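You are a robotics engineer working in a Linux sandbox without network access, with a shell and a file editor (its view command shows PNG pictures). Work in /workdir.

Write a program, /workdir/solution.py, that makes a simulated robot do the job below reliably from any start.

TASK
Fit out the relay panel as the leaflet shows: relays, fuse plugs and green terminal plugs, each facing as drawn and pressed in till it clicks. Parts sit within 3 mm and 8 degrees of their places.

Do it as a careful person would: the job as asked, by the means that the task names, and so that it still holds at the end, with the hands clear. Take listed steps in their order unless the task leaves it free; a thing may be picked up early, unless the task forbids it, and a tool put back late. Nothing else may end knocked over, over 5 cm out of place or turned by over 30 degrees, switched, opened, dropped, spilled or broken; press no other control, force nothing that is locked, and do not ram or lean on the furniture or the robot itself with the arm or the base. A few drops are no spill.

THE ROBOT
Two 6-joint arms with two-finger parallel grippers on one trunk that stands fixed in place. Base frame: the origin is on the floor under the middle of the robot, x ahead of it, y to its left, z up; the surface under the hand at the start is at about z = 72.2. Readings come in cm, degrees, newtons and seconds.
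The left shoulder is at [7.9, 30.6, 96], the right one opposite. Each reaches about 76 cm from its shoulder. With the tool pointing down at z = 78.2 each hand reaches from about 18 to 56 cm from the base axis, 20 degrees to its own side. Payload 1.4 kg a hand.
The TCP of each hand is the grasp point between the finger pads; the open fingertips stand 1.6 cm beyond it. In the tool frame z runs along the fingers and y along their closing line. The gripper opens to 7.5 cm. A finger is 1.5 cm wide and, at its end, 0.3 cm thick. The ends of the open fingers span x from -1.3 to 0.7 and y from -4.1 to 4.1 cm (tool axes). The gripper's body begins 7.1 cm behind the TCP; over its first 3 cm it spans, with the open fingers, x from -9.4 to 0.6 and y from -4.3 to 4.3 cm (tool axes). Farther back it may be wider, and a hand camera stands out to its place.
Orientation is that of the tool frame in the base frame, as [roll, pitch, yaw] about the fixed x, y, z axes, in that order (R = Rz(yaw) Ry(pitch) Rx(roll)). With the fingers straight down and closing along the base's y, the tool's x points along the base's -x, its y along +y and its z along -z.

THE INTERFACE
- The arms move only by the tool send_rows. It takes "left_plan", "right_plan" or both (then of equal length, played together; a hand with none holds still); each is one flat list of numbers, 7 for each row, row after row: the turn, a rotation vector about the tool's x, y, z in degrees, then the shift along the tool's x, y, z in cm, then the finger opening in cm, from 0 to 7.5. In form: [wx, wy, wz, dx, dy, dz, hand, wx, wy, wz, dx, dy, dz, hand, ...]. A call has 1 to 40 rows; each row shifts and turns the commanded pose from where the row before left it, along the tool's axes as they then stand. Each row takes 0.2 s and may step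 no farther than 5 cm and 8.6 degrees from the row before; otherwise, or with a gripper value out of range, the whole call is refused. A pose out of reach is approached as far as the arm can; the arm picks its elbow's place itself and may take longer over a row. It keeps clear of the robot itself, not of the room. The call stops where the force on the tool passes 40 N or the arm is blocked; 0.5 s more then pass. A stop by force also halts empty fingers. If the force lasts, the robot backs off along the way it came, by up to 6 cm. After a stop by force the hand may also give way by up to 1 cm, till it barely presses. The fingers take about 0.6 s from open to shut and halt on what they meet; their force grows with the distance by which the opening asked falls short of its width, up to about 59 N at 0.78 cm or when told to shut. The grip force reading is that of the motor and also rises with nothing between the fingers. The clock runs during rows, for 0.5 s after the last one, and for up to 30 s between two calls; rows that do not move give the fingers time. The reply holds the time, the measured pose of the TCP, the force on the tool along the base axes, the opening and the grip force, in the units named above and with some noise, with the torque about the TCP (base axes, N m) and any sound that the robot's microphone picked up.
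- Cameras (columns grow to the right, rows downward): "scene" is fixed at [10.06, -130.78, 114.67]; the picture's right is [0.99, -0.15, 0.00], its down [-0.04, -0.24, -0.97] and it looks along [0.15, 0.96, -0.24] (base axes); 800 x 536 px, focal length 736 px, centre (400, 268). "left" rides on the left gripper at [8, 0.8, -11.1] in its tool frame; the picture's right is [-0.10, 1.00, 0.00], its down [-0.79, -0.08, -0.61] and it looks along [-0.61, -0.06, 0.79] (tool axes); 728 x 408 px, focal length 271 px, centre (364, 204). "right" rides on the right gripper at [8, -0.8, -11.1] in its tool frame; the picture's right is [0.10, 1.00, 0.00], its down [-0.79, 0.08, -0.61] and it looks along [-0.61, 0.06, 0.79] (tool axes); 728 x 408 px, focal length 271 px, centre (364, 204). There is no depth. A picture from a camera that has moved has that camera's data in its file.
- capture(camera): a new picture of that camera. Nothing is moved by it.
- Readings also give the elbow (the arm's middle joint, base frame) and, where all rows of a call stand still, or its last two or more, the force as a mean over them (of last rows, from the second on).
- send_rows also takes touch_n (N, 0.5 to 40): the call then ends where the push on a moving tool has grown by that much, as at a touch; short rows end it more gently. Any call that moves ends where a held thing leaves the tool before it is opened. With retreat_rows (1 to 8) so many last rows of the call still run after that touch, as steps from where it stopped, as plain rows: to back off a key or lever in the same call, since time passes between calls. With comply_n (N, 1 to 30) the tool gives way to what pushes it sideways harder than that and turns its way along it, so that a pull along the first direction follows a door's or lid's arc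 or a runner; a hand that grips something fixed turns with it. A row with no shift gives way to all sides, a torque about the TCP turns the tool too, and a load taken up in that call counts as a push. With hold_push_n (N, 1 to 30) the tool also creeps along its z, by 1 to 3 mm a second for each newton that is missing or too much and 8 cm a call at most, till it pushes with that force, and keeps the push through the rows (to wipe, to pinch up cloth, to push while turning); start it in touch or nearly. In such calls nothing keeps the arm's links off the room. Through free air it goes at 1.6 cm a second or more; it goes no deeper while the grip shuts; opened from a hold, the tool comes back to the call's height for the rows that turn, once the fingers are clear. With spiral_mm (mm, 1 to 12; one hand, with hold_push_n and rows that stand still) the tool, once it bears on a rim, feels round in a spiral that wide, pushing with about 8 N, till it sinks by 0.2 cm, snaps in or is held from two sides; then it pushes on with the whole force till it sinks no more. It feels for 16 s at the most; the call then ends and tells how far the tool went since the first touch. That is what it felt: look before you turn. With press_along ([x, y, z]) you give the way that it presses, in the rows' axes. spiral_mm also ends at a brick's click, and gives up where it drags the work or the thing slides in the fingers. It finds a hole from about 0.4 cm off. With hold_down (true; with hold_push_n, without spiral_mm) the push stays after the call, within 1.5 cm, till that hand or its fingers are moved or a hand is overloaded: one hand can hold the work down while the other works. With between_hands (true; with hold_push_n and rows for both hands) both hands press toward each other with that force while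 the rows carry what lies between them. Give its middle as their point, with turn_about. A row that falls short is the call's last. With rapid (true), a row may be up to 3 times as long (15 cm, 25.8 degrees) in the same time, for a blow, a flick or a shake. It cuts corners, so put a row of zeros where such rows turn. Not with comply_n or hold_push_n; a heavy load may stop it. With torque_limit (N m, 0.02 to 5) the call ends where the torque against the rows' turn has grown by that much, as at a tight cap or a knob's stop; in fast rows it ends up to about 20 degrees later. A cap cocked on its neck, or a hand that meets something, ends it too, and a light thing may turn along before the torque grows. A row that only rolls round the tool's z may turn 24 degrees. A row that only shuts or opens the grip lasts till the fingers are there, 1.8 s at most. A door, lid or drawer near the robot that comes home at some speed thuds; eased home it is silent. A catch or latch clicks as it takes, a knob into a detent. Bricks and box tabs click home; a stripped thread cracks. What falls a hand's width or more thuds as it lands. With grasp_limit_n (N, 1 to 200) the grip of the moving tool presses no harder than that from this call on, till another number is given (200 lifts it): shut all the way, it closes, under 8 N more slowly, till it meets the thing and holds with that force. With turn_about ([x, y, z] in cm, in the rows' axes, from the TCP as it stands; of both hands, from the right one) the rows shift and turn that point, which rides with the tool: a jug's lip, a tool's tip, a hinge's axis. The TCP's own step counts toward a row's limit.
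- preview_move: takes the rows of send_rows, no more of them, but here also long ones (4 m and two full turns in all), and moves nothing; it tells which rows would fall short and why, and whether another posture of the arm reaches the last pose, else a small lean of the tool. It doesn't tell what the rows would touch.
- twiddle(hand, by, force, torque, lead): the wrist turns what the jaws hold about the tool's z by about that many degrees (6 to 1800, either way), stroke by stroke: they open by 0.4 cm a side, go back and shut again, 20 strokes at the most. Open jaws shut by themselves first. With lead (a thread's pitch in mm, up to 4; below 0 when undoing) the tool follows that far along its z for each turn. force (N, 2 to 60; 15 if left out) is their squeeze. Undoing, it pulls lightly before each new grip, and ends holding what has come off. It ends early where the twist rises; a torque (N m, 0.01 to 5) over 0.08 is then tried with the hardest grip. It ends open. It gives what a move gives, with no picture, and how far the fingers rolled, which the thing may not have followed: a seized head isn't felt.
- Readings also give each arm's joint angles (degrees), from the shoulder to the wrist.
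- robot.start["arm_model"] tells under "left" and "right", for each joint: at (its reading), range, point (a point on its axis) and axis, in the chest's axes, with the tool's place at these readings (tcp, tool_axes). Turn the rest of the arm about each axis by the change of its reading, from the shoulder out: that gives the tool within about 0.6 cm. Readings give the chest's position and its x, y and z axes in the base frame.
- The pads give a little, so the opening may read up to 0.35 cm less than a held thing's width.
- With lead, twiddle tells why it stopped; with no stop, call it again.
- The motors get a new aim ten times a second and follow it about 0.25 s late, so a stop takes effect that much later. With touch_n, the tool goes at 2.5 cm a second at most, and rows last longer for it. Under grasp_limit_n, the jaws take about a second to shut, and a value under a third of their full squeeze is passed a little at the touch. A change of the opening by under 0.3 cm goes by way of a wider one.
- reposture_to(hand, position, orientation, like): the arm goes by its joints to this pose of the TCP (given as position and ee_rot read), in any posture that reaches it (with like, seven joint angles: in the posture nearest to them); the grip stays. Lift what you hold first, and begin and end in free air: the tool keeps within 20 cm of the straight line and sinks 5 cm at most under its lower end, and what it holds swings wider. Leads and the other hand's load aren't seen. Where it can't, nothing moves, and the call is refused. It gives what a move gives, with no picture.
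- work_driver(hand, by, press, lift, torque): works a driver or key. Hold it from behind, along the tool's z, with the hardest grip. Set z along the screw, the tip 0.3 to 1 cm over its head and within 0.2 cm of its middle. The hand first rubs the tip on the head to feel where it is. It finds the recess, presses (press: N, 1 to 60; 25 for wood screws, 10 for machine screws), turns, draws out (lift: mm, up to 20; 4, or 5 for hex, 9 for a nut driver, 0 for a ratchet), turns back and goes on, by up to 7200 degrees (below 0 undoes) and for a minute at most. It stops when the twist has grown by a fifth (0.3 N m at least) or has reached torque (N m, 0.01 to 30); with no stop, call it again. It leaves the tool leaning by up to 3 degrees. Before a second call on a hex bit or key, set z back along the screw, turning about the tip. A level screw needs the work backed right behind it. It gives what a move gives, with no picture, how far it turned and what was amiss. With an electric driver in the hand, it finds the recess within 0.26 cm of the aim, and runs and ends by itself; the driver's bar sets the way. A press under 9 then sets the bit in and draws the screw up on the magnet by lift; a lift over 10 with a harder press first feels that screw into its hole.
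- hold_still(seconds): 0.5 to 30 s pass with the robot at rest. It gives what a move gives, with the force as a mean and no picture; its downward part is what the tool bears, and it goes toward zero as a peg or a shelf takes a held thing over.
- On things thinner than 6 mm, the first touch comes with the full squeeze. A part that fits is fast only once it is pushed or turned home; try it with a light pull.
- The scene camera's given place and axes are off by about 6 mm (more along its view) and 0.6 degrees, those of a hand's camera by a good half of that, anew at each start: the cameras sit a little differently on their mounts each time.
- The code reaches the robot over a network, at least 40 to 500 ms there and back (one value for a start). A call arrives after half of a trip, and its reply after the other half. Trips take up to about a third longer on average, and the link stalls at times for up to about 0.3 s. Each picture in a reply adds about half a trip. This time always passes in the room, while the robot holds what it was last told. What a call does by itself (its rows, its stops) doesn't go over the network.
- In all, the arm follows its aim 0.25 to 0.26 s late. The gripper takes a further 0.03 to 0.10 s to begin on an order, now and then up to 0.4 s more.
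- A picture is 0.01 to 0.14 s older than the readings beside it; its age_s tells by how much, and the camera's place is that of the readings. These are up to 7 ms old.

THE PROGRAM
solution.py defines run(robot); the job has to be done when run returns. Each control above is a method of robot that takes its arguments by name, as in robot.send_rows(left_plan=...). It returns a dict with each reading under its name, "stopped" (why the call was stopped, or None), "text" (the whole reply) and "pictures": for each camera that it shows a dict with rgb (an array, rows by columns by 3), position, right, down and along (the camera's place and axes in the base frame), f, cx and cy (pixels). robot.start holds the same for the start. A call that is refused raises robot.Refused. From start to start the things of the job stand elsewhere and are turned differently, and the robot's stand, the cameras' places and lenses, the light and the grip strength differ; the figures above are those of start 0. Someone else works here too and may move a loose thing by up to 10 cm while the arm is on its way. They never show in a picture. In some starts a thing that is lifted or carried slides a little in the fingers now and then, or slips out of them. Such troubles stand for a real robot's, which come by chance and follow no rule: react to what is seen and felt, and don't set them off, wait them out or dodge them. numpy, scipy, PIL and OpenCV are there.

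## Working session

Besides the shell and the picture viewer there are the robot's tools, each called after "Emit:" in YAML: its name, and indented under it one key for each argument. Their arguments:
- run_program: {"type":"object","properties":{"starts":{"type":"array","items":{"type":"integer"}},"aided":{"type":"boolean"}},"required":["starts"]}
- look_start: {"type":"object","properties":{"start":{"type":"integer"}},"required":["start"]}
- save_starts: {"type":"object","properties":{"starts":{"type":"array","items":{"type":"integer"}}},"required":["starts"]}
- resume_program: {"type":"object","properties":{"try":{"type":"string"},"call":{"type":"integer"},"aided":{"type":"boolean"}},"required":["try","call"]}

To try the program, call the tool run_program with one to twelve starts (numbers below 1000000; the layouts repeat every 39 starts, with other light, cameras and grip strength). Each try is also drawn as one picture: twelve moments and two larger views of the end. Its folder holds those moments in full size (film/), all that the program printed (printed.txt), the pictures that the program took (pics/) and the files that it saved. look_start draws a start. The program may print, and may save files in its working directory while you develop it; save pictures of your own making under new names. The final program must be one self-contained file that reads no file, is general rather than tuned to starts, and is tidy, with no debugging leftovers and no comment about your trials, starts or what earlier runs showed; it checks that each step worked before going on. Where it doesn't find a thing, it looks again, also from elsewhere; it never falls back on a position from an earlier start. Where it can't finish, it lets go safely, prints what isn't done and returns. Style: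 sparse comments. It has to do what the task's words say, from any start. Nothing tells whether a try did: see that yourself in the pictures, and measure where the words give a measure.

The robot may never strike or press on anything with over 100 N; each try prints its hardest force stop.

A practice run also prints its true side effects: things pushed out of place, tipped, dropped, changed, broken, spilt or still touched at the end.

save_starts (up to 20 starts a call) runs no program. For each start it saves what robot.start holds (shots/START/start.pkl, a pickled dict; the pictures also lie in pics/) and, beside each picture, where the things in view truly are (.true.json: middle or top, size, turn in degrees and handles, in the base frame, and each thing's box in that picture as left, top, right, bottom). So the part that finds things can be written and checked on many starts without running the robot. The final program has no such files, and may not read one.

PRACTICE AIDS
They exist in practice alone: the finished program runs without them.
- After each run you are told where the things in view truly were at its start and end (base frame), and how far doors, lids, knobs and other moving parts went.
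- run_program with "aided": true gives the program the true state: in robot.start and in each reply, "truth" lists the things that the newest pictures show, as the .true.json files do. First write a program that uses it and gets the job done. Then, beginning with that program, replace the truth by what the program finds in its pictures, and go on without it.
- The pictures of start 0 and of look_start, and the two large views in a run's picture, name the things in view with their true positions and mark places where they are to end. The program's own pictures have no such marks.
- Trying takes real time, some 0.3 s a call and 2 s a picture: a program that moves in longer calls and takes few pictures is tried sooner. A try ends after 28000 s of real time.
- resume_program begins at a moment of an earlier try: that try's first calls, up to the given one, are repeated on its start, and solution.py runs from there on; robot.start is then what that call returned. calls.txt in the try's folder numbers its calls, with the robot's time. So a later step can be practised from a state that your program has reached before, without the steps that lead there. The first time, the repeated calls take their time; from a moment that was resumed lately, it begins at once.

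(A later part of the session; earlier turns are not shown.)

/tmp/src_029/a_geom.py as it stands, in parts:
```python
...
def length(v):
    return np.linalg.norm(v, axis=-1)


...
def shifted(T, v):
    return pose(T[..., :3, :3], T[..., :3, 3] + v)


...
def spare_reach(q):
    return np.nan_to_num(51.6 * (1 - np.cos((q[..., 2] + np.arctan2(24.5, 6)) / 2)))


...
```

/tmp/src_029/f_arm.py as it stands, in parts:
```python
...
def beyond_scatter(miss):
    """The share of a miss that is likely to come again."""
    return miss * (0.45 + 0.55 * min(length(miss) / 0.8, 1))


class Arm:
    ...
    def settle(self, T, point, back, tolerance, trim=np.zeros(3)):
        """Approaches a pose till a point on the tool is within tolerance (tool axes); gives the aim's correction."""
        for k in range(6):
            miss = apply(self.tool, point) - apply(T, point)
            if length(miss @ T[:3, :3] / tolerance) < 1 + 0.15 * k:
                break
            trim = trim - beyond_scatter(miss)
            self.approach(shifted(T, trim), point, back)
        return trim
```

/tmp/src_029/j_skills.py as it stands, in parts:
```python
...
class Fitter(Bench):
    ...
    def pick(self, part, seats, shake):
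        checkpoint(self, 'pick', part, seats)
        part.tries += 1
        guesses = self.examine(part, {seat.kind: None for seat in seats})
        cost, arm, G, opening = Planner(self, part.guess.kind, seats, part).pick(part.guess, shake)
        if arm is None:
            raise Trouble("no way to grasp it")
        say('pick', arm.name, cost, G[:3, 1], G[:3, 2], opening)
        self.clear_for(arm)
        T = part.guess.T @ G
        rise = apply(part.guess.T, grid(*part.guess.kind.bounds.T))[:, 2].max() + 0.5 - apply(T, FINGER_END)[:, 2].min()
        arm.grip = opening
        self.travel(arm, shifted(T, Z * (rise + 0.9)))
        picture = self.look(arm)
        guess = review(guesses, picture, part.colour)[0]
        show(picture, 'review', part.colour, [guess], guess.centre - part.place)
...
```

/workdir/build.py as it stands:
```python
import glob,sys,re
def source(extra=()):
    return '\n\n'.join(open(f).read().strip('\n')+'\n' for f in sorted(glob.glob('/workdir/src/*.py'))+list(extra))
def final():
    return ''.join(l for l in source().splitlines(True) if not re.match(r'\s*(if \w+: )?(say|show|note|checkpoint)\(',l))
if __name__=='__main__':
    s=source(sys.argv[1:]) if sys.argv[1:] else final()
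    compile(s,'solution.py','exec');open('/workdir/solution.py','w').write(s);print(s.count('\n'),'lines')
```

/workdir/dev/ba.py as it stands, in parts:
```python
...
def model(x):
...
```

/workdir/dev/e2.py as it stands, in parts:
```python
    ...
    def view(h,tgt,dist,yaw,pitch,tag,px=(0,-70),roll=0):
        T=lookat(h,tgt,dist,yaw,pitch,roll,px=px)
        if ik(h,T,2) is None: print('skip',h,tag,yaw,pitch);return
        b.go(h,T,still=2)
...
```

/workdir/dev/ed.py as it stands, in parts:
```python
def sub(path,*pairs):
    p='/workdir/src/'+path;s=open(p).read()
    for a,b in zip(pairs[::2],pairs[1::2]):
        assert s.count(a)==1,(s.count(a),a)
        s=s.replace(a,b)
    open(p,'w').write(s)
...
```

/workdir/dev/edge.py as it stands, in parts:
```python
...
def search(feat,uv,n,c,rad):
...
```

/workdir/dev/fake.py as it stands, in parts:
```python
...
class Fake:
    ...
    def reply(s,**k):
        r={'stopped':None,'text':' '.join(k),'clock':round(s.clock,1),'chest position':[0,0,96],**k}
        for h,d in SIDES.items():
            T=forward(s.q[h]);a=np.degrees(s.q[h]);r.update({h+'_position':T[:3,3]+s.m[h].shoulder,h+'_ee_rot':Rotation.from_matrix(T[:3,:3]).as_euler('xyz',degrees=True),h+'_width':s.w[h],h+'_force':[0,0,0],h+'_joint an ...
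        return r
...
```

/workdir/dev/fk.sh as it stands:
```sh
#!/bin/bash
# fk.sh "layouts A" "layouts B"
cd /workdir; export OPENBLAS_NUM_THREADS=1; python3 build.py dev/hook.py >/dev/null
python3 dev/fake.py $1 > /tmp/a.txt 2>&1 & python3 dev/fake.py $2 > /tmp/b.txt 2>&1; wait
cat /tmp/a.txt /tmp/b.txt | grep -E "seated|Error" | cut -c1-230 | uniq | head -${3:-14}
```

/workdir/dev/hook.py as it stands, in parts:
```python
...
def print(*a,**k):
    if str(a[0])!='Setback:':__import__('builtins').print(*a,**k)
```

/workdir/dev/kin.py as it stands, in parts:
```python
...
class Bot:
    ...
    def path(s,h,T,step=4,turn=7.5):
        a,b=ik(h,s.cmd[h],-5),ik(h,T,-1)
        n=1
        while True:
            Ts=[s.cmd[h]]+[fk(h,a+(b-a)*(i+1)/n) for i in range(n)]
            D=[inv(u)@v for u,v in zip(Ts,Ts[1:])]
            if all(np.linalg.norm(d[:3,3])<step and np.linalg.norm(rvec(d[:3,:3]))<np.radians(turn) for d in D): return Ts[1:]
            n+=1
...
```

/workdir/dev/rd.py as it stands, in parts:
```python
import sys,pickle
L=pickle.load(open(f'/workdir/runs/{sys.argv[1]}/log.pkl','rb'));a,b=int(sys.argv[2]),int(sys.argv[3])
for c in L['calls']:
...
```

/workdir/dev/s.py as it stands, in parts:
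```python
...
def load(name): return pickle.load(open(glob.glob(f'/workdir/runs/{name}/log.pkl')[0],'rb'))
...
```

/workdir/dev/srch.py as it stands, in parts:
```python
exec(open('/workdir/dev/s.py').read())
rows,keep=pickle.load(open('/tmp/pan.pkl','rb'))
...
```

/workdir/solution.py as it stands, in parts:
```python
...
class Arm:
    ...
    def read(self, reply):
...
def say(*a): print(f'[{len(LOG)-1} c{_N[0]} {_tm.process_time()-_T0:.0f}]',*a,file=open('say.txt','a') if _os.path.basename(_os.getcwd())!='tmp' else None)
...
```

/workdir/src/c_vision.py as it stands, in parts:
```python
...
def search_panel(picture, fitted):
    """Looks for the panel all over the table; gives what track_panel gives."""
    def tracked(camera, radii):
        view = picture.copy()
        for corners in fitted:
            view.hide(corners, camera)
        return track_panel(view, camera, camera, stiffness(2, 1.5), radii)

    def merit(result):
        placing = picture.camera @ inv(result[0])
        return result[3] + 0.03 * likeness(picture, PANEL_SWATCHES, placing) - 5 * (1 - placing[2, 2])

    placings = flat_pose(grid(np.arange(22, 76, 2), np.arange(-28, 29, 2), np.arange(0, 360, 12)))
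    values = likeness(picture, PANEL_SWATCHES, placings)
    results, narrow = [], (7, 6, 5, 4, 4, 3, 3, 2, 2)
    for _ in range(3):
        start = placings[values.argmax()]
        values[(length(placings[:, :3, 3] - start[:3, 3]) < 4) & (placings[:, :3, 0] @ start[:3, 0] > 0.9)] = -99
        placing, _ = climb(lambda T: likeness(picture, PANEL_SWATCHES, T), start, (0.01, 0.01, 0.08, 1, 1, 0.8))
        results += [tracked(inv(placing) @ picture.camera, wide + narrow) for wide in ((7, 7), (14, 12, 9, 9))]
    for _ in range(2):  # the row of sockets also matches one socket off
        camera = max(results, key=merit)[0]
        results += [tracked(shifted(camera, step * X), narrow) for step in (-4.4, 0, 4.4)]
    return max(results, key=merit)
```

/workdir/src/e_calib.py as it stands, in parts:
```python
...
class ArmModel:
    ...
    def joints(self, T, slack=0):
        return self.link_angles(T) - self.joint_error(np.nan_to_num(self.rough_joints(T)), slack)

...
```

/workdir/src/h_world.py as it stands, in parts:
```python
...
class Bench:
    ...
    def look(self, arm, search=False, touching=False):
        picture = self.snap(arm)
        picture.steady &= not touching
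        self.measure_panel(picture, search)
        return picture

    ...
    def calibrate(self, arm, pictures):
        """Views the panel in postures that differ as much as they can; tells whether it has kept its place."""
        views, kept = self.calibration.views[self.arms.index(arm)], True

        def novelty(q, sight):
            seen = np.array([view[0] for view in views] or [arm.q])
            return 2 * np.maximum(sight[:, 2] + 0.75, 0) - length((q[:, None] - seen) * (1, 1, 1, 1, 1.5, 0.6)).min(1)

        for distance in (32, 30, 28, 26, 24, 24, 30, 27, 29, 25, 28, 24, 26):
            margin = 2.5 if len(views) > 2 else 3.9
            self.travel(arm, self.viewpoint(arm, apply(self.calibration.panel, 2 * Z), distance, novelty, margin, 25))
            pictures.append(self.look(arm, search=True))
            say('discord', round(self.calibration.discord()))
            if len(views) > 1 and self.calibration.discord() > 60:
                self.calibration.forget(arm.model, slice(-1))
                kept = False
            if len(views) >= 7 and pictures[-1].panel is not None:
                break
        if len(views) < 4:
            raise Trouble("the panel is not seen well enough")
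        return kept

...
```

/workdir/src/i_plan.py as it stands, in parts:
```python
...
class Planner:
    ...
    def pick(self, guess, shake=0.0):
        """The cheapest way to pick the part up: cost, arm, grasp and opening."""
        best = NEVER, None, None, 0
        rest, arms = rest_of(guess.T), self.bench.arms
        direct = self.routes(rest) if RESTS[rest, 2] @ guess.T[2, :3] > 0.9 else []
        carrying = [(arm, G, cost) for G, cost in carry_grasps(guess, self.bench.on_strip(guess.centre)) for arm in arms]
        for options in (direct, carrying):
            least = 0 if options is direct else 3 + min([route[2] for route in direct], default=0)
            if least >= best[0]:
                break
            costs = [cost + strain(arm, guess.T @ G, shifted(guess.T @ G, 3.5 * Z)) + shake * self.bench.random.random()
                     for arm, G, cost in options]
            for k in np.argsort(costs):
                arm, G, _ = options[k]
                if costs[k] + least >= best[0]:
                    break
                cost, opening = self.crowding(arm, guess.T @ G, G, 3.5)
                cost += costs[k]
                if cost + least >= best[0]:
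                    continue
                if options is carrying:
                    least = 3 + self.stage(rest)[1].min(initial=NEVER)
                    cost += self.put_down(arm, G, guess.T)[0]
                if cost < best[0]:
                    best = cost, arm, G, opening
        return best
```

```bash
cd /workdir && export OPENBLAS_NUM_THREADS=1; python3 - <<'E'
import sys,glob,pickle,numpy as np
o=[]
for d in sorted(glob.glob('runs/02[4-9]*')+glob.glob('runs/030*')):
    try:L=pickle.load(open(d+'/log.pkl','rb'))
    except Exception:continue
    for h in('left','right'):
        s=[e['share'] for e in L['pics'][12:24] if e['h']==h and 'share' in e]
        if len(s)>3:o.append((round(float(np.median(s)),2),d[5:],h,np.round(s,2).tolist()))
print(len(o));[print(x) for x in sorted(o)[:6]]
sys.path[:0]=['/workdir/dev']
from ed import *
sub('c_vision.py','''for wide in ((7, 7), (14, 12, 9, 9))]
''','''for wide in ((7, 7), (14, 12, 9, 9))]
        if max(results, key=merit)[3] > 0.75:
            break
''')
sub('h_world.py','''        def novelty(q, sight):
            seen = np.array([view[0] for view in views] or [arm.q])
''','''        def novelty(q, sight):
''','''self.calibration.views[self.arms.index(arm)], True
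''','''self.calibration.views[self.arms.index(arm)], True
        seen = [view[0] for view in views] or [arm.q]
''','''            pictures.append(self.look(arm, search=True))
''','''            pictures.append(self.look(arm, search=True))
            seen.append(arm.q)
''')
sub('f_arm.py','''            if length(miss @ T[:3, :3] / tolerance) < 1 + 0.15 * k:
                break
            trim = trim - beyond_scatter(miss)
''','''            better = trim - beyond_scatter(miss)
            if length(miss @ T[:3, :3] / tolerance) < 1 + 0.15 * k or spare_reach(self.model.joints(shifted(T, better))) < 0.5:
                break
            trim = better
''')
E
```

```text
102
(0.2, '030_start92', 'left', [0.6, 0.94, 0.88, 0.92, 0.2, 0.14, 0.17, 0.19, 0.2, 0.13, 0.22, 0.19])
(0.71, '027_start118', 'right', [0.88, 0.85, 0.67, 0.68, 0.73, 0.69])
(0.73, '028_start196', 'right', [0.86, 0.82, 0.65, 0.7, 0.75, 0.71])
(0.76, '029_start59', 'left', [0.72, 0.84, 0.93, 0.64, 0.67, 0.7, 0.87, 0.8])
(0.76, '030_start47', 'right', [0.9, 0.72, 0.76, 0.81, 0.77, 0.71])
(0.77, '029_start47', 'right', [0.89, 0.71, 0.76, 0.81, 0.78, 0.7])
```

```bash
cd /workdir && export OPENBLAS_NUM_THREADS=1; dev/fk.sh "14 16003" "27 23018"; cat > dev/lint.py <<'E'
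import ast,re,collections
s=open('/workdir/solution.py').read();t=ast.parse(s);words=collections.Counter(re.findall(r'\w+',s))
for n in ast.walk(t):
    if isinstance(n,(ast.FunctionDef,ast.ClassDef)) and words[n.name]<2:print('unused def',n.name)
    if isinstance(n,(ast.Import,ast.ImportFrom)):
        for a in n.names:
            if words[a.asname or a.name]<2:print('unused import',a.name)
    if isinstance(n,ast.FunctionDef):
        st={x.id for x in ast.walk(n) if isinstance(x,ast.Name) and isinstance(x.ctx,ast.Store)}|{a.arg for a in n.args.args};ld={x.id for x in ast.walk(n) if isinstance(x,ast.Name) and isinstance(x.ctx,ast.Load)}
        if st-ld-{'_','self'}:print(n.name,st-ld-{'_','self'})
ld={x.id for x in ast.walk(t) if isinstance(x,ast.Name) and isinstance(x.ctx,ast.Load)}
print('globals',{x.id for n in t.body if isinstance(n,ast.Assign) for x in ast.walk(n) if isinstance(x,ast.Name) and isinstance(x.ctx,ast.Store)}-ld)
print('attrs',{x.attr for x in ast.walk(t) if isinstance(x,ast.Attribute) and isinstance(x.ctx,ast.Store)}-{x.attr for x in ast.walk(t) if isinstance(x,ast.Attribute) and isinstance(x.ctx,ast.Load)})
import builtins
df={x.id for x in ast.walk(t) if isinstance(x,ast.Name) and isinstance(x.ctx,ast.Store)}|{x.arg for x in ast.walk(t) if isinstance(x,ast.arg)}|{x.name for x in ast.walk(t) if isinstance(x,(ast.FunctionDef,ast.ClassDef,ast.ExceptHandler))}|{a.asname or a.name for a in ast.walk(t) if isinstance(a,ast.alias)}
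print('undefined',ld-df-set(dir(builtins)));print('longest',max(map(len,s.split('\n'))),[w for w in('truth','open','pickle','imwrite') if re.search(r'\b'+w+r'\(|"'+w,s)])
E
python3 build.py; python3 dev/lint.py; grep -n "#" solution.py | grep -v "# ---" | sed 's/^\([0-9]*\):.*# /\1 /'; head -22 solution.py
```

```text
14 seated 10 clock 666 cpu 72 trouble {} hits []
16003 seated 10 clock 706 cpu 105 trouble {} hits []
27 seated 10 clock 671 cpu 85 trouble {} hits []
23018 seated 10 clock 649 cpu 70 trouble {} hits []
2279 lines
unused def run
as_seen {'eye'}
pick {'cost'}
globals set()
attrs {'force'}
undefined set()
longest 136 []
267 Middle hue, half its spread, and least saturation.
271 The rim of a finger as its own camera sees it: x, distance outward of the pad, z.
340 the sides of a blue relay mirror a pink strip
546 the row of sockets also matches one socket off
554 Turns that leave a part upright, on its front, on either side, on its back and on its head.
759 How unlikely each way of resting is.
851 A glaring face has no colour, so a close outline is no reason to swing that face out of sight.
877 Per joint: offset, sag under load, slack taken up by load, slack taken up by motion; then the shoulder's twist.
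998 N m per radian that a joint is off its command
1656 How far down the body the fingers reach to plug a part in, and how far up those that hand it over.
1888 Where the foot is aimed in turn, from the middle of its socket, and how hard it is then pressed.
1900 rounded edges make it look farther off than it is
2003 a part gripped askew turns only once it is out of its slot
2146 The foot stands on the rim, so its seeming height tells how far from the camera it truly is.
"""Fits out the relay panel: relays, then fuse plugs, then terminal plugs. Lengths are in cm."""
from contextlib import suppress
from copy import copy
from functools import lru_cache
from itertools import islice, product

import cv2
import numpy as np
from scipy.spatial.transform import Rotation

# ---------------------------------------------------------------- geometry

X, Y, Z = np.eye(3)


def rot(vector):
    vector = np.asarray(vector, float)
    return Rotation.from_rotvec(vector.reshape(-1, 3)).as_matrix().reshape(vector.shape + (3,))


def turn(axis, degrees):
    return rot(np.multiply.outer(np.radians(degrees), axis))
```

```bash
cd /workdir && grep -n "def as_seen" -B12 -A12 src/*.py | cut -d- -f3- | cut -c1-150 | head -60; grep -n "as_seen\|\.force" src/*.py | cut -c1-150; grep -n "^TABLE" src/*.py; awk 'length>130{print FILENAME": "FNR}' src/*.py | tr '\n' ' '
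```

```text
        for (k, (low, high)), axis in product(enumerate(self.boxes), range(3)):
            size = high - low
            if size[axis] < 0.3:
                continue
            count = max(1, int(size[axis] / step))
            values = [(a, b) if b - a > 0.05 else ((a + b) / 2,) for a, b in zip(low, high)]
            values[axis] = low[axis] + size[axis] * (np.arange(count) + 0.5) / count
            points.append(grid(*values))
            directions += [np.eye(3)[axis]] * len(points[-1])
            owners += [k] * len(points[-1])
        self.points, self.directions, self.owners = np.vstack(points), np.array(directions), np.array(owners)

src/b_models.py:34:    def as_seen(self, which, eye):
        return self.points[which]

    def cast(self, origin, rays):
        """The box that each ray meets first (-1 for none), how far on, and the axis of the face."""
        slope = (1 / np.where(rays == 0, 1e-9, rays)).astype(np.float32).T[:, :, None]
        low, high = (self.boxes - origin).astype(np.float32).transpose(1, 2, 0)[:, :, None]
        a, b = slope * low, slope * high
        entry = np.minimum(a, b)
        near = entry.max(0)
        near[(near > np.maximum(a, b).min(0)) | (near < 0)] = np.inf
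        first, rows = near.argmin(1), np.arange(len(rays))
        reach = near[rows, first]
        return np.where(np.isfinite(reach), first, -1), reach, entry[:, rows, first].argmax(0)


class Kind(Shape):
    """A part. Its origin is under its body, z points to its head and -y to its front."""

    def __init__(self, name, size, rounding, details):
        self.name, self.size, self.rounding = name, np.array(size), rounding
        self.centre = Z * size[2] / 2
        self.bounds = np.array([[-size[0] / 2, -size[1] / 2, -FOOT], [size[0] / 2, size[1] / 2, size[2]]])
        super().__init__(details, 0.16)

src/b_models.py:59:    def as_seen(self, which, eye):
        """Edge points, moved to where the rounded body shows its outline or its crease."""
        points, directions = self.points[which], self.directions[which]
        outward = np.sign(points - self.boxes[0].mean(0)) * (1 - directions)
        across = unit(np.cross(directions, points - eye))
        across *= np.sign((across * outward).sum(1))[:, None]
        normals = np.where((across * outward).min(1)[:, None] > -0.1, across, unit(outward))
        return points + self.rounding * (normals - outward) * (self.owners[which] == 0)[:, None]


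def plug_kind(ways):
    half = ways * 0.254
    poles = (np.arange(ways) - (ways - 1) / 2) * 0.508
src/b_models.py:34:    def as_seen(self, which, eye):
src/b_models.py:59:    def as_seen(self, which, eye):
src/c_vision.py:211:    return shape.as_seen(keep, eye), normals, shape.materials[boxes].reshape(4, -1), faces.reshape(4, -1)
src/f_arm.py:55:        self.force = np.array(reply.get(self.name + "_mean force", reply[self.name + "_force"]))
src/f_arm.py:128:                say('press', force, self.force, self.heard, apply(self.tool, point))
src/a_geom.py:85:TABLE = 72.2
src/h_world.py: 304 src/h_world.py: 346 src/i_plan.py: 160 src/i_plan.py: 184 src/j_skills.py: 147 src/j_skills.py: 214 src/j_skills.py: 244 
```

```bash
cd /workdir && export OPENBLAS_NUM_THREADS=1; python3 - <<'E'
import sys;sys.path[:0]=['/workdir/dev']
from ed import *
sub('f_arm.py','''        self.force = np.array(reply.get(self.name + "_mean force", reply[self.name + "_force"]))
''','',"force, self.force, self.heard","force, self.heard")
sub('i_plan.py','pick the part up: cost, arm,','pick the part up: arm,','''                    best = cost, arm, G, opening
        return best
''','''                    best = cost, arm, G, opening
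        return best[1:]
''')
sub('j_skills.py','cost, arm, G, opening = Planner','arm, G, opening = Planner',"say('pick', arm.name, cost,","say('pick', arm.name, 0,")
E
python3 build.py; python3 dev/lint.py; cp solution.py dev/sol_031_final.py; python3 dev/fake.py 5; cat /tmp/fake5.txt | grep -v TRUE | tail -3
```

```text
2278 lines
unused def run
as_seen {'eye'}
globals set()
attrs set()
undefined set()
longest 136 []
5 seated 8 clock 1163 cpu 153 trouble {"'BENCH'": 58} hits []
Setback: 'BENCH'
Setback: 'BENCH'
Not fitted: X2 (green 5 way plug), X3 (green 4 way plug)
```

```bash
cd /workdir && export OPENBLAS_NUM_THREADS=1; sed -i "s/print('TRUE tip',t,.*/pass/" dev/fake.py; python3 dev/fake.py 5; tail -3 /tmp/fake5.txt; cmp solution.py dev/sol_031_final.py && echo same
```

```text
5 seated 10 clock 641 cpu 70 trouble {} hits []
All parts have clicked in.
same
```

Emit:
run_program:
  starts: [1014,1015,1016,1019,1027,1028,1029,1031,1033,1035,1036,1041]

```text
start 1014: the program ran to its end; ended at 915 s after 453 calls; force stops 0; side effects: none; picture: runs/031_start1014/film.png
truly, at the start (base frame, cm): relay panel middle [39.9, -9.0, 74.2], turned -77.0 degrees; orange relay middle [40.7, 16.5, 74.4], turned 85.0 degrees; blue relay middle [26.2, 32.8, 75.1], turned -68.0 degrees; blue relay middle [42.1, 8.7, 74.4], turned -61.0 degrees; orange relay middle [55.9, 17.7, 74.4], turned -112.0 degrees; purple relay middle [25.3, -11.0, 74.4], turned -112.0 degrees; red fuse plug middle [21.4, -39.5, 72.8], turned 107.0 degrees; yellow fuse plug middle [40.1, -24.5, 72.8], turned 99.0 degrees; three way terminal plug middle [50.7, -41.0, 73.0], turned 171.0 degrees; five way terminal plug middle [41.6, -47.4, 73.0], turned -111.0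 degrees; four way terminal plug middle [54.4, -35.5, 73.0], turned 164.0 degrees; plug strip middle [32.5, -34.5, 72.9], turned -90.0 degrees; fuse strip middle [41.3, -31.8, 72.9], turned -86.0 degrees; relay strip middle [30.1, 23.1, 72.9], turned -68.0 degrees; leaflet middle [68.1, -12.2, 85.5], turned -81.0 degrees
truly, at the end (base frame, cm): relay panel middle [39.9, -9.0, 74.2], turned -77.0 degrees; orange relay middle [44.8, -12.4, 77.7], turned -77.0 degrees; blue relay middle [42.8, -3.7, 77.7], turned -78.0 degrees; blue relay middle [43.8, -8.0, 77.7], turned -77.0 degrees; orange relay middle [41.7, 0.7, 77.7], turned -77.0 degrees; purple relay middle [45.9, -16.8, 77.7], turned -76.0 degrees; red fuse plug middle [33.7, -1.0, 76.8], turned 104.0 degrees; yellow fuse plug middle [34.6, -4.7, 76.8], turned -77.0 degrees; three way terminal plug middle [35.4, -9.4, 76.3], turned -77.0 degrees; five way terminal plug middle [36.4, -13.6, 76.3], turned -76.0 degrees; four way terminal plug middle [37.5, -18.1, 76.3], turned -76.0 degrees; plug strip middle [32.5, -34.5, 72.9], turned -90.0 degrees; fuse strip middle [41.3, -31.8, 72.9], turned -86.0 degrees; relay strip middle [30.0, 23.1, 72.9], turned -68.0 degrees
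All parts have clicked in.

start 1015: the program ran to its end; ended at 926 s after 520 calls; force stops 0; side effects: none; picture: runs/031_start1015/film.png
truly, at the start (base frame, cm): relay panel middle [61.3, 3.4, 74.2], turned -94.0 degrees; orange relay middle [47.7, 6.7, 74.4], turned 130.0 degrees; blue relay middle [51.4, 45.7, 75.1], turned -89.0 degrees; blue relay middle [64.7, 28.0, 74.4], turned -94.0 degrees; orange relay middle [42.0, 6.3, 74.4], turned -143.0 degrees; purple relay middle [42.9, 18.4, 74.4], turned 149.0 degrees; red fuse plug middle [65.0, -35.7, 72.8], turned 124.0 degrees; yellow fuse plug middle [41.9, -2.7, 72.8], turned 22.0 degrees; three way terminal plug middle [41.7, -18.8, 73.0], turned 107.0 degrees; five way terminal plug middle [68.9, -28.8, 73.0], turned -95.0 degrees; four way terminal plug middle [47.2, -22.6, 73.0], turned 22.0 degrees; plug strip middle [52.5, -24.5, 72.9], turned -90.0 degrees; relay strip middle [51.6, 35.3, 72.9], turned -89.0 degrees; fuse strip middle [63.5, -21.5, 72.9], turned -90.0 degrees
truly, at the end (base frame, cm): relay panel middle [61.2, 3.4, 74.2], turned -94.0 degrees; orange relay middle [65.8, 12.1, 77.7], turned -93.0 degrees; blue relay middle [65.5, 7.6, 77.7], turned -93.0 degrees; blue relay middle [65.2, 3.2, 77.7], turned -94.0 degrees; orange relay middle [64.9, -1.4, 77.7], turned -94.0 degrees; purple relay middle [64.7, -5.9, 77.7], turned -94.0 degrees; red fuse plug middle [57.7, 12.8, 76.8], turned 86.0 degrees; yellow fuse plug middle [57.4, 9.1, 76.8], turned 85.0 degrees; three way terminal plug middle [56.8, 4.3, 76.3], turned -94.0 degrees; five way terminal plug middle [56.5, 0.0, 76.3], turned -94.0 degrees; four way terminal plug middle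 [56.2, -4.6, 76.3], turned -94.0 degrees; relay strip middle [51.6, 35.4, 72.9], turned -89.0 degrees; plug strip middle [52.5, -24.5, 72.9], turned -90.0 degrees
Setback: the fingers do not get round it
All parts have clicked in.

start 1016: the program ran to its end; ended at 799 s after 461 calls; force stops 0; side effects: none; picture: runs/031_start1016/film.png
truly, at the start (base frame, cm): relay panel middle [40.5, 7.4, 74.2], turned -92.0 degrees; orange relay middle [45.0, 30.3, 73.6], turned -106.0 degrees; blue relay middle [41.0, 48.4, 75.1], turned -99.0 degrees; blue relay middle [25.4, 1.7, 74.4], turned 142.0 degrees; orange relay middle [49.1, 28.5, 74.4], turned 111.0 degrees; purple relay middle [27.4, 12.1, 74.4], turned 173.0 degrees; red fuse plug middle [20.8, -14.0, 72.8], turned -148.0 degrees; yellow fuse plug middle [52.0, -29.6, 72.8], turned 40.0 degrees; three way terminal plug middle [51.5, -9.9, 73.0], turned 159.0 degrees; five way terminal plug middle [26.1, 8.5, 73.0], turned -162.0 degrees; four way terminal plug middle [40.1, -7.7, 73.0], turned -102.0 degrees; plug strip middle [32.5, -19.5, 72.9], turned -90.0 degrees; fuse strip middle [43.5, -16.5, 72.9], turned -90.0 degrees; relay strip middle [39.4, 38.1, 72.9], turned -99.0 degrees; leaflet middle [66.5, 3.7, 85.5], turned -81.0 degrees
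truly, at the end (base frame, cm): relay panel middle [40.5, 7.4, 74.2], turned -92.0 degrees; orange relay middle [44.4, 2.8, 77.7], turned -92.0 degrees; blue relay middle [44.5, 7.3, 77.7], turned -91.0 degrees; blue relay middle [44.6, 11.8, 77.7], turned -91.0 degrees; orange relay middle [44.7, 16.3, 77.7], turned -91.0 degrees; purple relay middle [44.2, -1.7, 77.7], turned -92.0 degrees; red fuse plug middle [36.6, 16.7, 76.8], turned 88.0 degrees; yellow fuse plug middle [36.4, 12.9, 76.8], turned 89.0 degrees; three way terminal plug middle [36.0, 8.1, 76.3], turned -91.0 degrees; five way terminal plug middle [35.9, 3.8, 76.3], turned -92.0 degrees; four way terminal plug middle [35.8, -0.8, 76.3], turned -91.0 degrees; relay strip middle [39.4, 38.1, 72.9], turned -99.0 degrees; plug strip middle [32.5, -19.5, 72.9], turned -90.0 degrees; fuse strip middle [43.5, -16.5, 72.9], turned -90.0 degrees
Setback: the grasp missed
Setback: it does not lie as it seemed to
All parts have clicked in.

start 1019: the program ran to its end; ended at 972 s after 512 calls; force stops 0; side effects: none; picture: runs/031_start1019/film.png
truly, at the start (base frame, cm): relay panel middle [39.8, -7.4, 74.2], turned -91.0 degrees; orange relay middle [48.9, 11.0, 74.4], turned -6.0 degrees; blue relay middle [34.0, 36.6, 75.1], turned -87.0 degrees; blue relay middle [24.2, 20.6, 74.4], turned 12.0 degrees; orange relay middle [24.4, 28.8, 74.4], turned 170.0 degrees; purple relay middle [43.3, 16.8, 74.4], turned -51.0 degrees; red fuse plug middle [48.6, -23.4, 72.8], turned -163.0 degrees; yellow fuse plug middle [38.0, -26.2, 72.8], turned 19.0 degrees; three way terminal plug middle [26.7, 1.3, 73.0], turned -82.0 degrees; five way terminal plug middle [45.5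, -48.0, 73.0], turned 116.0 degrees; four way terminal plug middle [22.7, -28.2, 73.0], turned 97.0 degrees; relay strip middle [34.5, 26.2, 72.9], turned -87.0 degrees; plug strip middle [32.5, -34.5, 72.9], turned -90.0 degrees; fuse strip middle [43.5, -31.5, 72.9], turned -90.0 degrees; leaflet middle [62.6, -12.2, 85.5], turned -88.0 degrees; banana plug middle [64.9, 22.4, 72.6], turned -175.0 degrees
truly, at the end (base frame, cm): relay panel middle [39.7, -7.4, 74.2], turned -92.0 degrees; orange relay middle [44.0, 1.5, 77.7], turned -91.0 degrees; blue relay middle [43.7, -7.5, 77.7], turned -92.0 degrees; blue relay middle [43.8, -3.0, 77.7], turned -92.0 degrees; orange relay middle [43.5, -12.0, 77.7], turned -92.0 degrees; purple relay middle [43.4, -16.5, 77.7], turned -93.0 degrees; red fuse plug middle [35.7, 1.9, 76.8], turned 89.0 degrees; yellow fuse plug middle [35.7, -1.9, 76.8], turned 90.0 degrees; three way terminal plug middle [35.3, -6.7, 76.3], turned -92.0 degrees; five way terminal plug middle [35.1, -11.0, 76.3], turned -91.0 degrees; four way terminal plug middle [35.0, -15.5, 76.3], turned -93.0 degrees; plug strip middle [32.5, -34.5, 72.9], turned -90.0 degrees; relay strip middle [34.5, 26.2, 72.9], turned -87.0 degrees; fuse strip middle [43.5, -31.5, 72.9], turned -90.0 degrees
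Setback: the part is no longer there
All parts have clicked in.

start 1027: the program ran to its end; ended at 870 s after 507 calls; force stops 0; side effects: none; picture: runs/031_start1027/film.png
truly, at the start (base frame, cm): relay panel middle [38.9, -9.3, 74.2], turned -89.0 degrees; orange relay middle [21.0, 0.0, 74.4], turned 62.0 degrees; blue relay middle [23.0, 32.1, 75.1], turned -67.0 degrees; blue relay middle [23.1, -12.3, 74.4], turned -131.0 degrees; orange relay middle [47.3, 21.5, 74.4], turned -21.0 degrees; purple relay middle [43.0, 11.8, 74.4], turned 60.0 degrees; red fuse plug middle [48.6, -34.6, 73.3], turned -177.0 degrees; yellow fuse plug middle [22.2, -18.7, 72.8], turned 2.0 degrees; three way terminal plug middle [45.4, -43.8, 73.0], turned 143.0 degrees; five way terminal plug middle [22.5, -29.9, 73.0], turned 178.0 degrees; four way terminal plug middle [27.4, -25.7, 73.0], turned 115.0 degrees; plug strip middle [32.5, -34.5, 72.9], turned -90.0 degrees; relay strip middle [27.1, 22.6, 72.9], turned -67.0 degrees; fuse strip middle [45.0, -34.2, 72.9], turned -87.0 degrees; leaflet middle [61.7, -7.4, 85.5], turned -88.0 degrees
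truly, at the end (base frame, cm): relay panel middle [38.9, -9.3, 74.2], turned -89.0 degrees; orange relay middle [43.0, -13.7, 77.7], turned -89.0 degrees; blue relay middle [42.8, -4.6, 77.7], turned -88.0 degrees; blue relay middle [42.9, -9.2, 77.7], turned -88.0 degrees; orange relay middle [42.7, -0.2, 77.7], turned -88.0 degrees; purple relay middle [43.1, -18.1, 77.7], turned -88.0 degrees; red fuse plug middle [34.5, -0.2, 76.8], turned -88.0 degrees; yellow fuse plug middle [34.6, -4.0, 76.8], turned 93.0 degrees; three way terminal plug middle [34.4, -8.8, 76.3], turned -89.0 degrees; five way terminal plug middle [34.5, -13.1, 76.3], turned -89.0 degrees; four way terminal plug middle [34.6, -17.7, 76.3], turned -89.0 degrees; plug strip middle [32.5, -34.5, 72.9], turned -90.0 degrees; relay strip middle [27.1, 22.6, 72.9], turned -67.0 degrees; fuse strip middle [44.8, -34.2, 72.9], turned -88.0 degrees
Setback: the part is no longer there
All parts have clicked in.

start 1028: the program ran to its end; ended at 1309 s after 694 calls; force stops 0; side effects: none; picture: runs/031_start1028/film.png
truly, at the start (base frame, cm): relay panel middle [46.9, 11.3, 74.2], turned 91.0 degrees; orange relay middle [47.6, 37.0, 74.4], turned 58.0 degrees; blue relay middle [66.5, 51.7, 75.1], turned -116.0 degrees; blue relay middle [65.3, 20.6, 74.4], turned -108.0 degrees; orange relay middle [39.1, 47.6, 74.4], turned -92.0 degrees; purple relay middle [47.2, 29.9, 74.4], turned -131.0 degrees; red fuse plug middle [57.8, -16.7, 72.8], turned -178.0 degrees; yellow fuse plug middle [58.9, -4.1, 72.8], turned -109.0 degrees; three way terminal plug middle [39.0, -17.3, 73.0], turned 22.0 degrees; five way terminal plug middle [65.1, -20.3, 73.0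], turned 25.0 degrees; four way terminal plug middle [35.4, 0.6, 73.0], turned 170.0 degrees; plug strip middle [47.5, -14.5, 72.9], turned -90.0 degrees; relay strip middle [62.0, 42.3, 72.9], turned -116.0 degrees
truly, at the end (base frame, cm): relay panel middle [46.9, 11.3, 74.2], turned 91.0 degrees; orange relay middle [42.8, 15.7, 77.7], turned 91.0 degrees; blue relay middle [42.9, 11.2, 77.7], turned 92.0 degrees; blue relay middle [43.0, 6.7, 77.7], turned 91.0 degrees; orange relay middle [43.1, 2.3, 77.7], turned 91.0 degrees; purple relay middle [42.8, 20.3, 77.7], turned 91.0 degrees; red fuse plug middle [51.3, 2.2, 76.8], turned 91.0 degrees; yellow fuse plug middle [51.2, 6.0, 76.8], turned 91.0 degrees; three way terminal plug middle [51.4, 10.8, 76.3], turned 92.0 degrees; five way terminal plug middle [51.3, 15.1, 76.3], turned 92.0 degrees; four way terminal plug middle [51.2, 19.7, 76.3], turned 91.0 degrees; plug strip middle [47.5, -14.5, 72.9], turned -90.0 degrees; relay strip middle [61.9, 42.3, 72.9], turned -116.0 degrees
Setback: the part slipped out
Setback: no way to grasp it
Setback: it does not look like the part
Setback: it does not look like the part
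Setback: it does not look like the part
Setback: the part slipped out
Setback: stopped in row 3 (left hand): the held thing left the tool; the commanded pose is now the measured one
Setback: it does not look like the part
Setback: the part has slid
All parts have clicked in.

start 1029: the program ran to its end; ended at 878 s after 491 calls; force stops 0; side effects: none; picture: runs/031_start1029/film.png
truly, at the start (base frame, cm): relay panel middle [54.6, -7.4, 74.2], turned -88.0 degrees; orange relay middle [41.0, -5.6, 74.4], turned 52.0 degrees; blue relay middle [56.5, 31.0, 75.1], turned -99.0 degrees; blue relay middle [39.2, -16.7, 74.4], turned 158.0 degrees; orange relay middle [65.7, 8.5, 74.4], turned -9.0 degrees; purple relay middle [43.8, 25.9, 74.4], turned -78.0 degrees; red fuse plug middle [65.2, -26.8, 72.8], turned 118.0 degrees; yellow fuse plug middle [51.2, -47.9, 72.8], turned -40.0 degrees; three way terminal plug middle [40.2, -23.2, 73.0], turned -82.0 degrees; five way terminal plug middle [38.4, -40.4, 73.0], turned 124.0 degrees; four way terminal plug middle [55.9, -40.6, 73.0], turned -140.0 degrees; plug strip middle [47.5, -34.5, 72.9], turned -90.0 degrees; fuse strip middle [58.5, -31.5, 72.9], turned -90.0 degrees; relay strip middle [54.8, 20.8, 72.9], turned -99.0 degrees
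truly, at the end (base frame, cm): relay panel middle [54.6, -7.4, 74.2], turned -88.0 degrees; orange relay middle [58.8, -11.7, 77.7], turned -88.0 degrees; blue relay middle [58.6, -7.3, 77.7], turned -87.0 degrees; blue relay middle [58.4, -2.7, 77.7], turned -87.0 degrees; orange relay middle [58.3, 1.8, 77.7], turned -87.0 degrees; purple relay middle [59.0, -16.3, 77.7], turned -88.0 degrees; red fuse plug middle [50.1, 1.6, 76.8], turned 92.0 degrees; yellow fuse plug middle [50.2, -2.2, 76.8], turned 91.0 degrees; three way terminal plug middle [50.1, -7.0, 76.3], turned -87.0 degrees; five way terminal plug middle [50.3, -11.3, 76.3], turned -88.0 degrees; four way terminal plug middle [50.5, -15.9, 76.3], turned -87.0 degrees; plug strip middle [47.5, -34.5, 72.9], turned -90.0 degrees; fuse strip middle [58.5, -31.5, 72.9], turned -90.0 degrees; relay strip middle [54.8, 20.8, 72.9], turned -99.0 degrees
All parts have clicked in.

start 1031: the program ran to its end; ended at 923 s after 443 calls; force stops 0; side effects: none; picture: runs/031_start1031/film.png
truly, at the start (base frame, cm): relay panel middle [42.1, -1.8, 74.2], turned -88.0 degrees; orange relay middle [27.7, 8.6, 74.4], turned -174.0 degrees; blue relay middle [41.0, 41.0, 75.1], turned -99.0 degrees; blue relay middle [19.7, 24.2, 74.4], turned -72.0 degrees; orange relay middle [20.6, 10.7, 74.4], turned 115.0 degrees; purple relay middle [23.5, 5.2, 74.4], turned 0.0 degrees; red fuse plug middle [43.6, -18.2, 72.8], turned 8.0 degrees; yellow fuse plug middle [24.2, -4.9, 72.8], turned 123.0 degrees; three way terminal plug middle [26.7, -21.6, 73.0], turned 34.0 degrees; five way terminal plug middle [32.5, -42.2, 73.0], turned -158.0 degrees; four way terminal plug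 middle [42.8, -41.3, 73.0], turned -57.0 degrees; fuse strip middle [43.5, -26.5, 72.9], turned -90.0 degrees; plug strip middle [32.5, -29.5, 72.9], turned -90.0 degrees; leaflet middle [65.3, -15.1, 85.5], turned -82.0 degrees; relay strip middle [39.5, 30.8, 72.9], turned -99.0 degrees
truly, at the end (base frame, cm): relay panel middle [42.1, -1.8, 74.2], turned -88.0 degrees; orange relay middle [46.3, -6.1, 77.7], turned -88.0 degrees; blue relay middle [46.1, -1.6, 77.7], turned -88.0 degrees; blue relay middle [46.0, 2.9, 77.7], turned -87.0 degrees; orange relay middle [45.8, 7.3, 77.7], turned -88.0 degrees; purple relay middle [46.5, -10.6, 77.7], turned -88.0 degrees; red fuse plug middle [37.6, 7.2, 76.8], turned 93.0 degrees; yellow fuse plug middle [37.8, 3.4, 76.8], turned 93.0 degrees; three way terminal plug middle [37.7, -1.4, 76.3], turned -88.0 degrees; five way terminal plug middle [37.8, -5.7, 76.3], turned -87.0 degrees; four way terminal plug middle [38.0, -10.3, 76.3], turned -88.0 degrees; plug strip middle [32.5, -29.5, 72.9], turned -90.0 degrees; relay strip middle [39.5, 30.8, 72.9], turned -98.0 degrees; fuse strip middle [43.5, -26.5, 72.9], turned -90.0 degrees
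All parts have clicked in.

start 1033: the program ran to its end; ended at 826 s after 441 calls; force stops 0; side effects: none; picture: runs/031_start1033/film.png
truly, at the start (base frame, cm): relay panel middle [39.4, 2.3, 74.2], turned -92.0 degrees; orange relay middle [31.2, 25.8, 74.4], turned -74.0 degrees; blue relay middle [44.2, 41.2, 75.1], turned -85.0 degrees; blue relay middle [55.2, 15.6, 74.4], turned 116.0 degrees; orange relay middle [62.6, 27.7, 74.4], turned -125.0 degrees; purple relay middle [67.9, 29.0, 74.4], turned 175.0 degrees; red fuse plug middle [49.6, -36.1, 72.8], turned 40.0 degrees; yellow fuse plug middle [55.0, 2.9, 72.8], turned -42.0 degrees; three way terminal plug middle [32.8, -14.6, 73.0], turned 144.0 degrees; five way terminal plug middle [41.7, -39.2, 73.0], turned -61.0 degrees; four way terminal plug middle [33.8, -22.6, 73.0], turned 40.0 degrees; plug strip middle [42.5, -24.5, 72.9], turned -90.0 degrees; relay strip middle [45.2, 30.8, 72.9], turned -85.0 degrees; fuse strip middle [53.5, -21.5, 72.9], turned -90.0 degrees
truly, at the end (base frame, cm): relay panel middle [39.4, 2.3, 74.2], turned -92.0 degrees; orange relay middle [43.7, 11.1, 77.7], turned -92.0 degrees; blue relay middle [43.4, 2.1, 77.7], turned -92.0 degrees; blue relay middle [43.6, 6.6, 77.7], turned -92.0 degrees; orange relay middle [43.2, -2.4, 77.7], turned -92.0 degrees; purple relay middle [43.1, -6.9, 77.7], turned -93.0 degrees; red fuse plug middle [35.5, 11.6, 76.8], turned 88.0 degrees; yellow fuse plug middle [35.5, 7.8, 76.8], turned 88.0 degrees; three way terminal plug middle [35.0, 3.0, 76.3], turned -91.0 degrees; five way terminal plug middle [34.8, -1.3, 76.3], turned -92.0 degrees; four way terminal plug middle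 [34.7, -5.8, 76.3], turned -92.0 degrees; plug strip middle [42.5, -24.5, 72.9], turned -90.0 degrees; relay strip middle [45.2, 30.8, 72.9], turned -85.0 degrees; fuse strip middle [53.5, -21.5, 72.9], turned -90.0 degrees
All parts have clicked in.

start 1035: the program ran to its end; ended at 787 s after 440 calls; force stops 0; side effects: none; picture: runs/031_start1035/film.png
truly, at the start (base frame, cm): relay panel middle [49.1, 2.8, 74.2], turned 1.0 degrees; orange relay middle [69.6, 22.9, 74.4], turned 48.0 degrees; blue relay middle [41.5, 42.8, 75.1], turned -101.0 degrees; blue relay middle [52.0, 25.0, 74.4], turned -23.0 degrees; orange relay middle [52.9, 34.0, 74.4], turned -179.0 degrees; purple relay middle [58.9, 26.3, 74.4], turned -26.0 degrees; red fuse plug middle [60.1, -10.4, 72.8], turned 142.0 degrees; yellow fuse plug middle [34.3, -23.4, 72.8], turned -56.0 degrees; three way terminal plug middle [47.7, -10.0, 73.0], turned 77.0 degrees; five way terminal plug middle [58.3, -33.1, 73.0], turned -130.0 degrees; four way terminal plug middle [68.2, -30.4, 73.0], turned 134.0 degrees; relay strip middle [39.6, 32.6, 72.9], turned -101.0 degrees; plug strip middle [47.5, -24.5, 72.9], turned -90.0 degrees; fuse strip middle [58.5, -21.5, 72.9], turned -90.0 degrees
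truly, at the end (base frame, cm): relay panel middle [49.1, 2.8, 74.2], turned 1.0 degrees; orange relay middle [53.6, 7.0, 77.7], turned 0.0 degrees; blue relay middle [49.0, 6.8, 77.7], turned 1.0 degrees; blue relay middle [44.6, 6.7, 77.7], turned 1.0 degrees; orange relay middle [40.0, 6.7, 77.7], turned 1.0 degrees; purple relay middle [58.0, 7.0, 77.7], turned 0.0 degrees; red fuse plug middle [40.0, -1.5, 76.8], turned 1.0 degrees; yellow fuse plug middle [43.8, -1.4, 76.8], turned 1.0 degrees; three way terminal plug middle [48.6, -1.7, 76.3], turned 0.0 degrees; five way terminal plug middle [52.9, -1.6, 76.3], turned 2.0 degrees; four way terminal plug middle [57.5, -1.5, 76.3], turned 1.0 degrees; relay strip middle [39.6, 32.6, 72.9], turned -101.0 degrees; plug strip middle [47.5, -24.5, 72.9], turned -90.0 degrees; fuse strip middle [58.5, -21.5, 72.9], turned -90.0 degrees
Setback: the part is no longer there
All parts have clicked in.

start 1036: the program ran to its end; ended at 881 s after 492 calls; force stops 0; side effects: none; picture: runs/031_start1036/film.png
truly, at the start (base frame, cm): relay panel middle [49.5, -8.0, 74.2], turned -90.0 degrees; orange relay middle [33.7, 23.1, 74.4], turned -142.0 degrees; blue relay middle [47.5, 32.8, 75.1], turned -86.0 degrees; blue relay middle [37.6, 2.0, 74.4], turned -162.0 degrees; orange relay middle [59.1, 13.2, 74.4], turned -34.0 degrees; purple relay middle [30.6, 15.2, 74.4], turned -138.0 degrees; red fuse plug middle [52.5, -24.3, 73.3], turned -60.0 degrees; yellow fuse plug middle [35.1, -5.6, 72.8], turned -28.0 degrees; three way terminal plug middle [58.8, -22.8, 73.0], turned -153.0 degrees; five way terminal plug middle [58.7, -31.2, 73.0], turned -12.0 degrees; four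 way terminal plug middle [57.1, -41.6, 73.0], turned 72.0 degrees; relay strip middle [48.2, 22.4, 72.9], turned -86.0 degrees; plug strip middle [42.5, -34.5, 72.9], turned -90.0 degrees; fuse strip middle [52.9, -30.9, 72.9], turned -87.0 degrees
truly, at the end (base frame, cm): relay panel middle [49.5, -8.0, 74.2], turned -90.0 degrees; orange relay middle [53.5, -12.5, 77.7], turned -90.0 degrees; blue relay middle [53.5, -3.5, 77.7], turned -89.0 degrees; blue relay middle [53.5, -8.0, 77.7], turned -90.0 degrees; orange relay middle [53.5, 1.0, 77.7], turned -89.0 degrees; purple relay middle [53.5, -17.0, 77.7], turned -90.0 degrees; red fuse plug middle [45.2, 1.2, 76.8], turned 91.0 degrees; yellow fuse plug middle [45.3, -2.6, 76.8], turned 89.0 degrees; three way terminal plug middle [45.0, -7.4, 76.3], turned -91.0 degrees; five way terminal plug middle [45.0, -11.7, 76.3], turned -90.0 degrees; four way terminal plug middle [45.0, -16.3, 76.3], turned -90.0 degrees; plug strip middle [42.5, -34.5, 72.9], turned -90.0 degrees; fuse strip middle [52.9, -30.9, 72.9], turned -87.0 degrees; relay strip middle [48.1, 22.4, 72.9], turned -86.0 degrees
Setback: the grasp missed
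Setback: it does not look like the part
Setback: the part is no longer there
All parts have clicked in.

start 1041: the program ran to its end; ended at 998 s after 487 calls; force stops 0; side effects: none; picture: runs/031_start1041/film.png
truly, at the start (base frame, cm): relay panel middle [40.0, -3.1, 74.2], turned -88.0 degrees; orange relay middle [19.6, 26.5, 74.4], turned -139.0 degrees; blue relay middle [34.9, 39.1, 75.1], turned -94.0 degrees; blue relay middle [53.8, 20.0, 74.4], turned -26.0 degrees; orange relay middle [27.0, 10.6, 74.4], turned 5.0 degrees; purple relay middle [43.6, 21.7, 74.4], turned 35.0 degrees; red fuse plug middle [52.0, -34.6, 72.8], turned -159.0 degrees; yellow fuse plug middle [24.5, -36.1, 72.8], turned 54.0 degrees; three way terminal plug middle [50.9, -42.8, 73.0], turned 115.0 degrees; five way terminal plug middle [38.8, -29.0, 73.1], turned 65.0 degrees; four way terminal plug middle [25.4, -29.6, 73.0], turned 22.0 degrees; plug strip middle [32.5, -29.5, 72.9], turned -90.0 degrees; fuse strip middle [43.5, -26.5, 72.9], turned -90.0 degrees; relay strip middle [34.2, 28.7, 72.9], turned -94.0 degrees; leaflet middle [64.7, -5.3, 85.5], turned -85.0 degrees
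truly, at the end (base frame, cm): relay panel middle [40.0, -3.1, 74.2], turned -88.0 degrees; orange relay middle [43.7, 6.0, 77.7], turned -88.0 degrees; blue relay middle [44.0, -3.0, 77.7], turned -88.0 degrees; blue relay middle [43.8, 1.6, 77.8], turned -88.0 degrees; orange relay middle [44.1, -7.4, 77.7], turned -88.0 degrees; purple relay middle [44.3, -12.0, 77.7], turned -87.0 degrees; red fuse plug middle [35.5, 6.0, 76.8], turned 91.0 degrees; yellow fuse plug middle [35.7, 2.2, 76.8], turned 92.0 degrees; three way terminal plug middle [35.5, -2.6, 76.3], turned -89.0 degrees; five way terminal plug middle [35.6, -6.9, 76.3], turned -89.0 degrees; four way terminal plug middle [35.8, -11.5, 76.3], turned -88.0 degrees; relay strip middle [34.2, 28.7, 72.9], turned -94.0 degrees; plug strip middle [32.5, -29.5, 72.9], turned -90.0 degrees; fuse strip middle [43.5, -26.5, 72.9], turned -90.0 degrees
All parts have clicked in.
```

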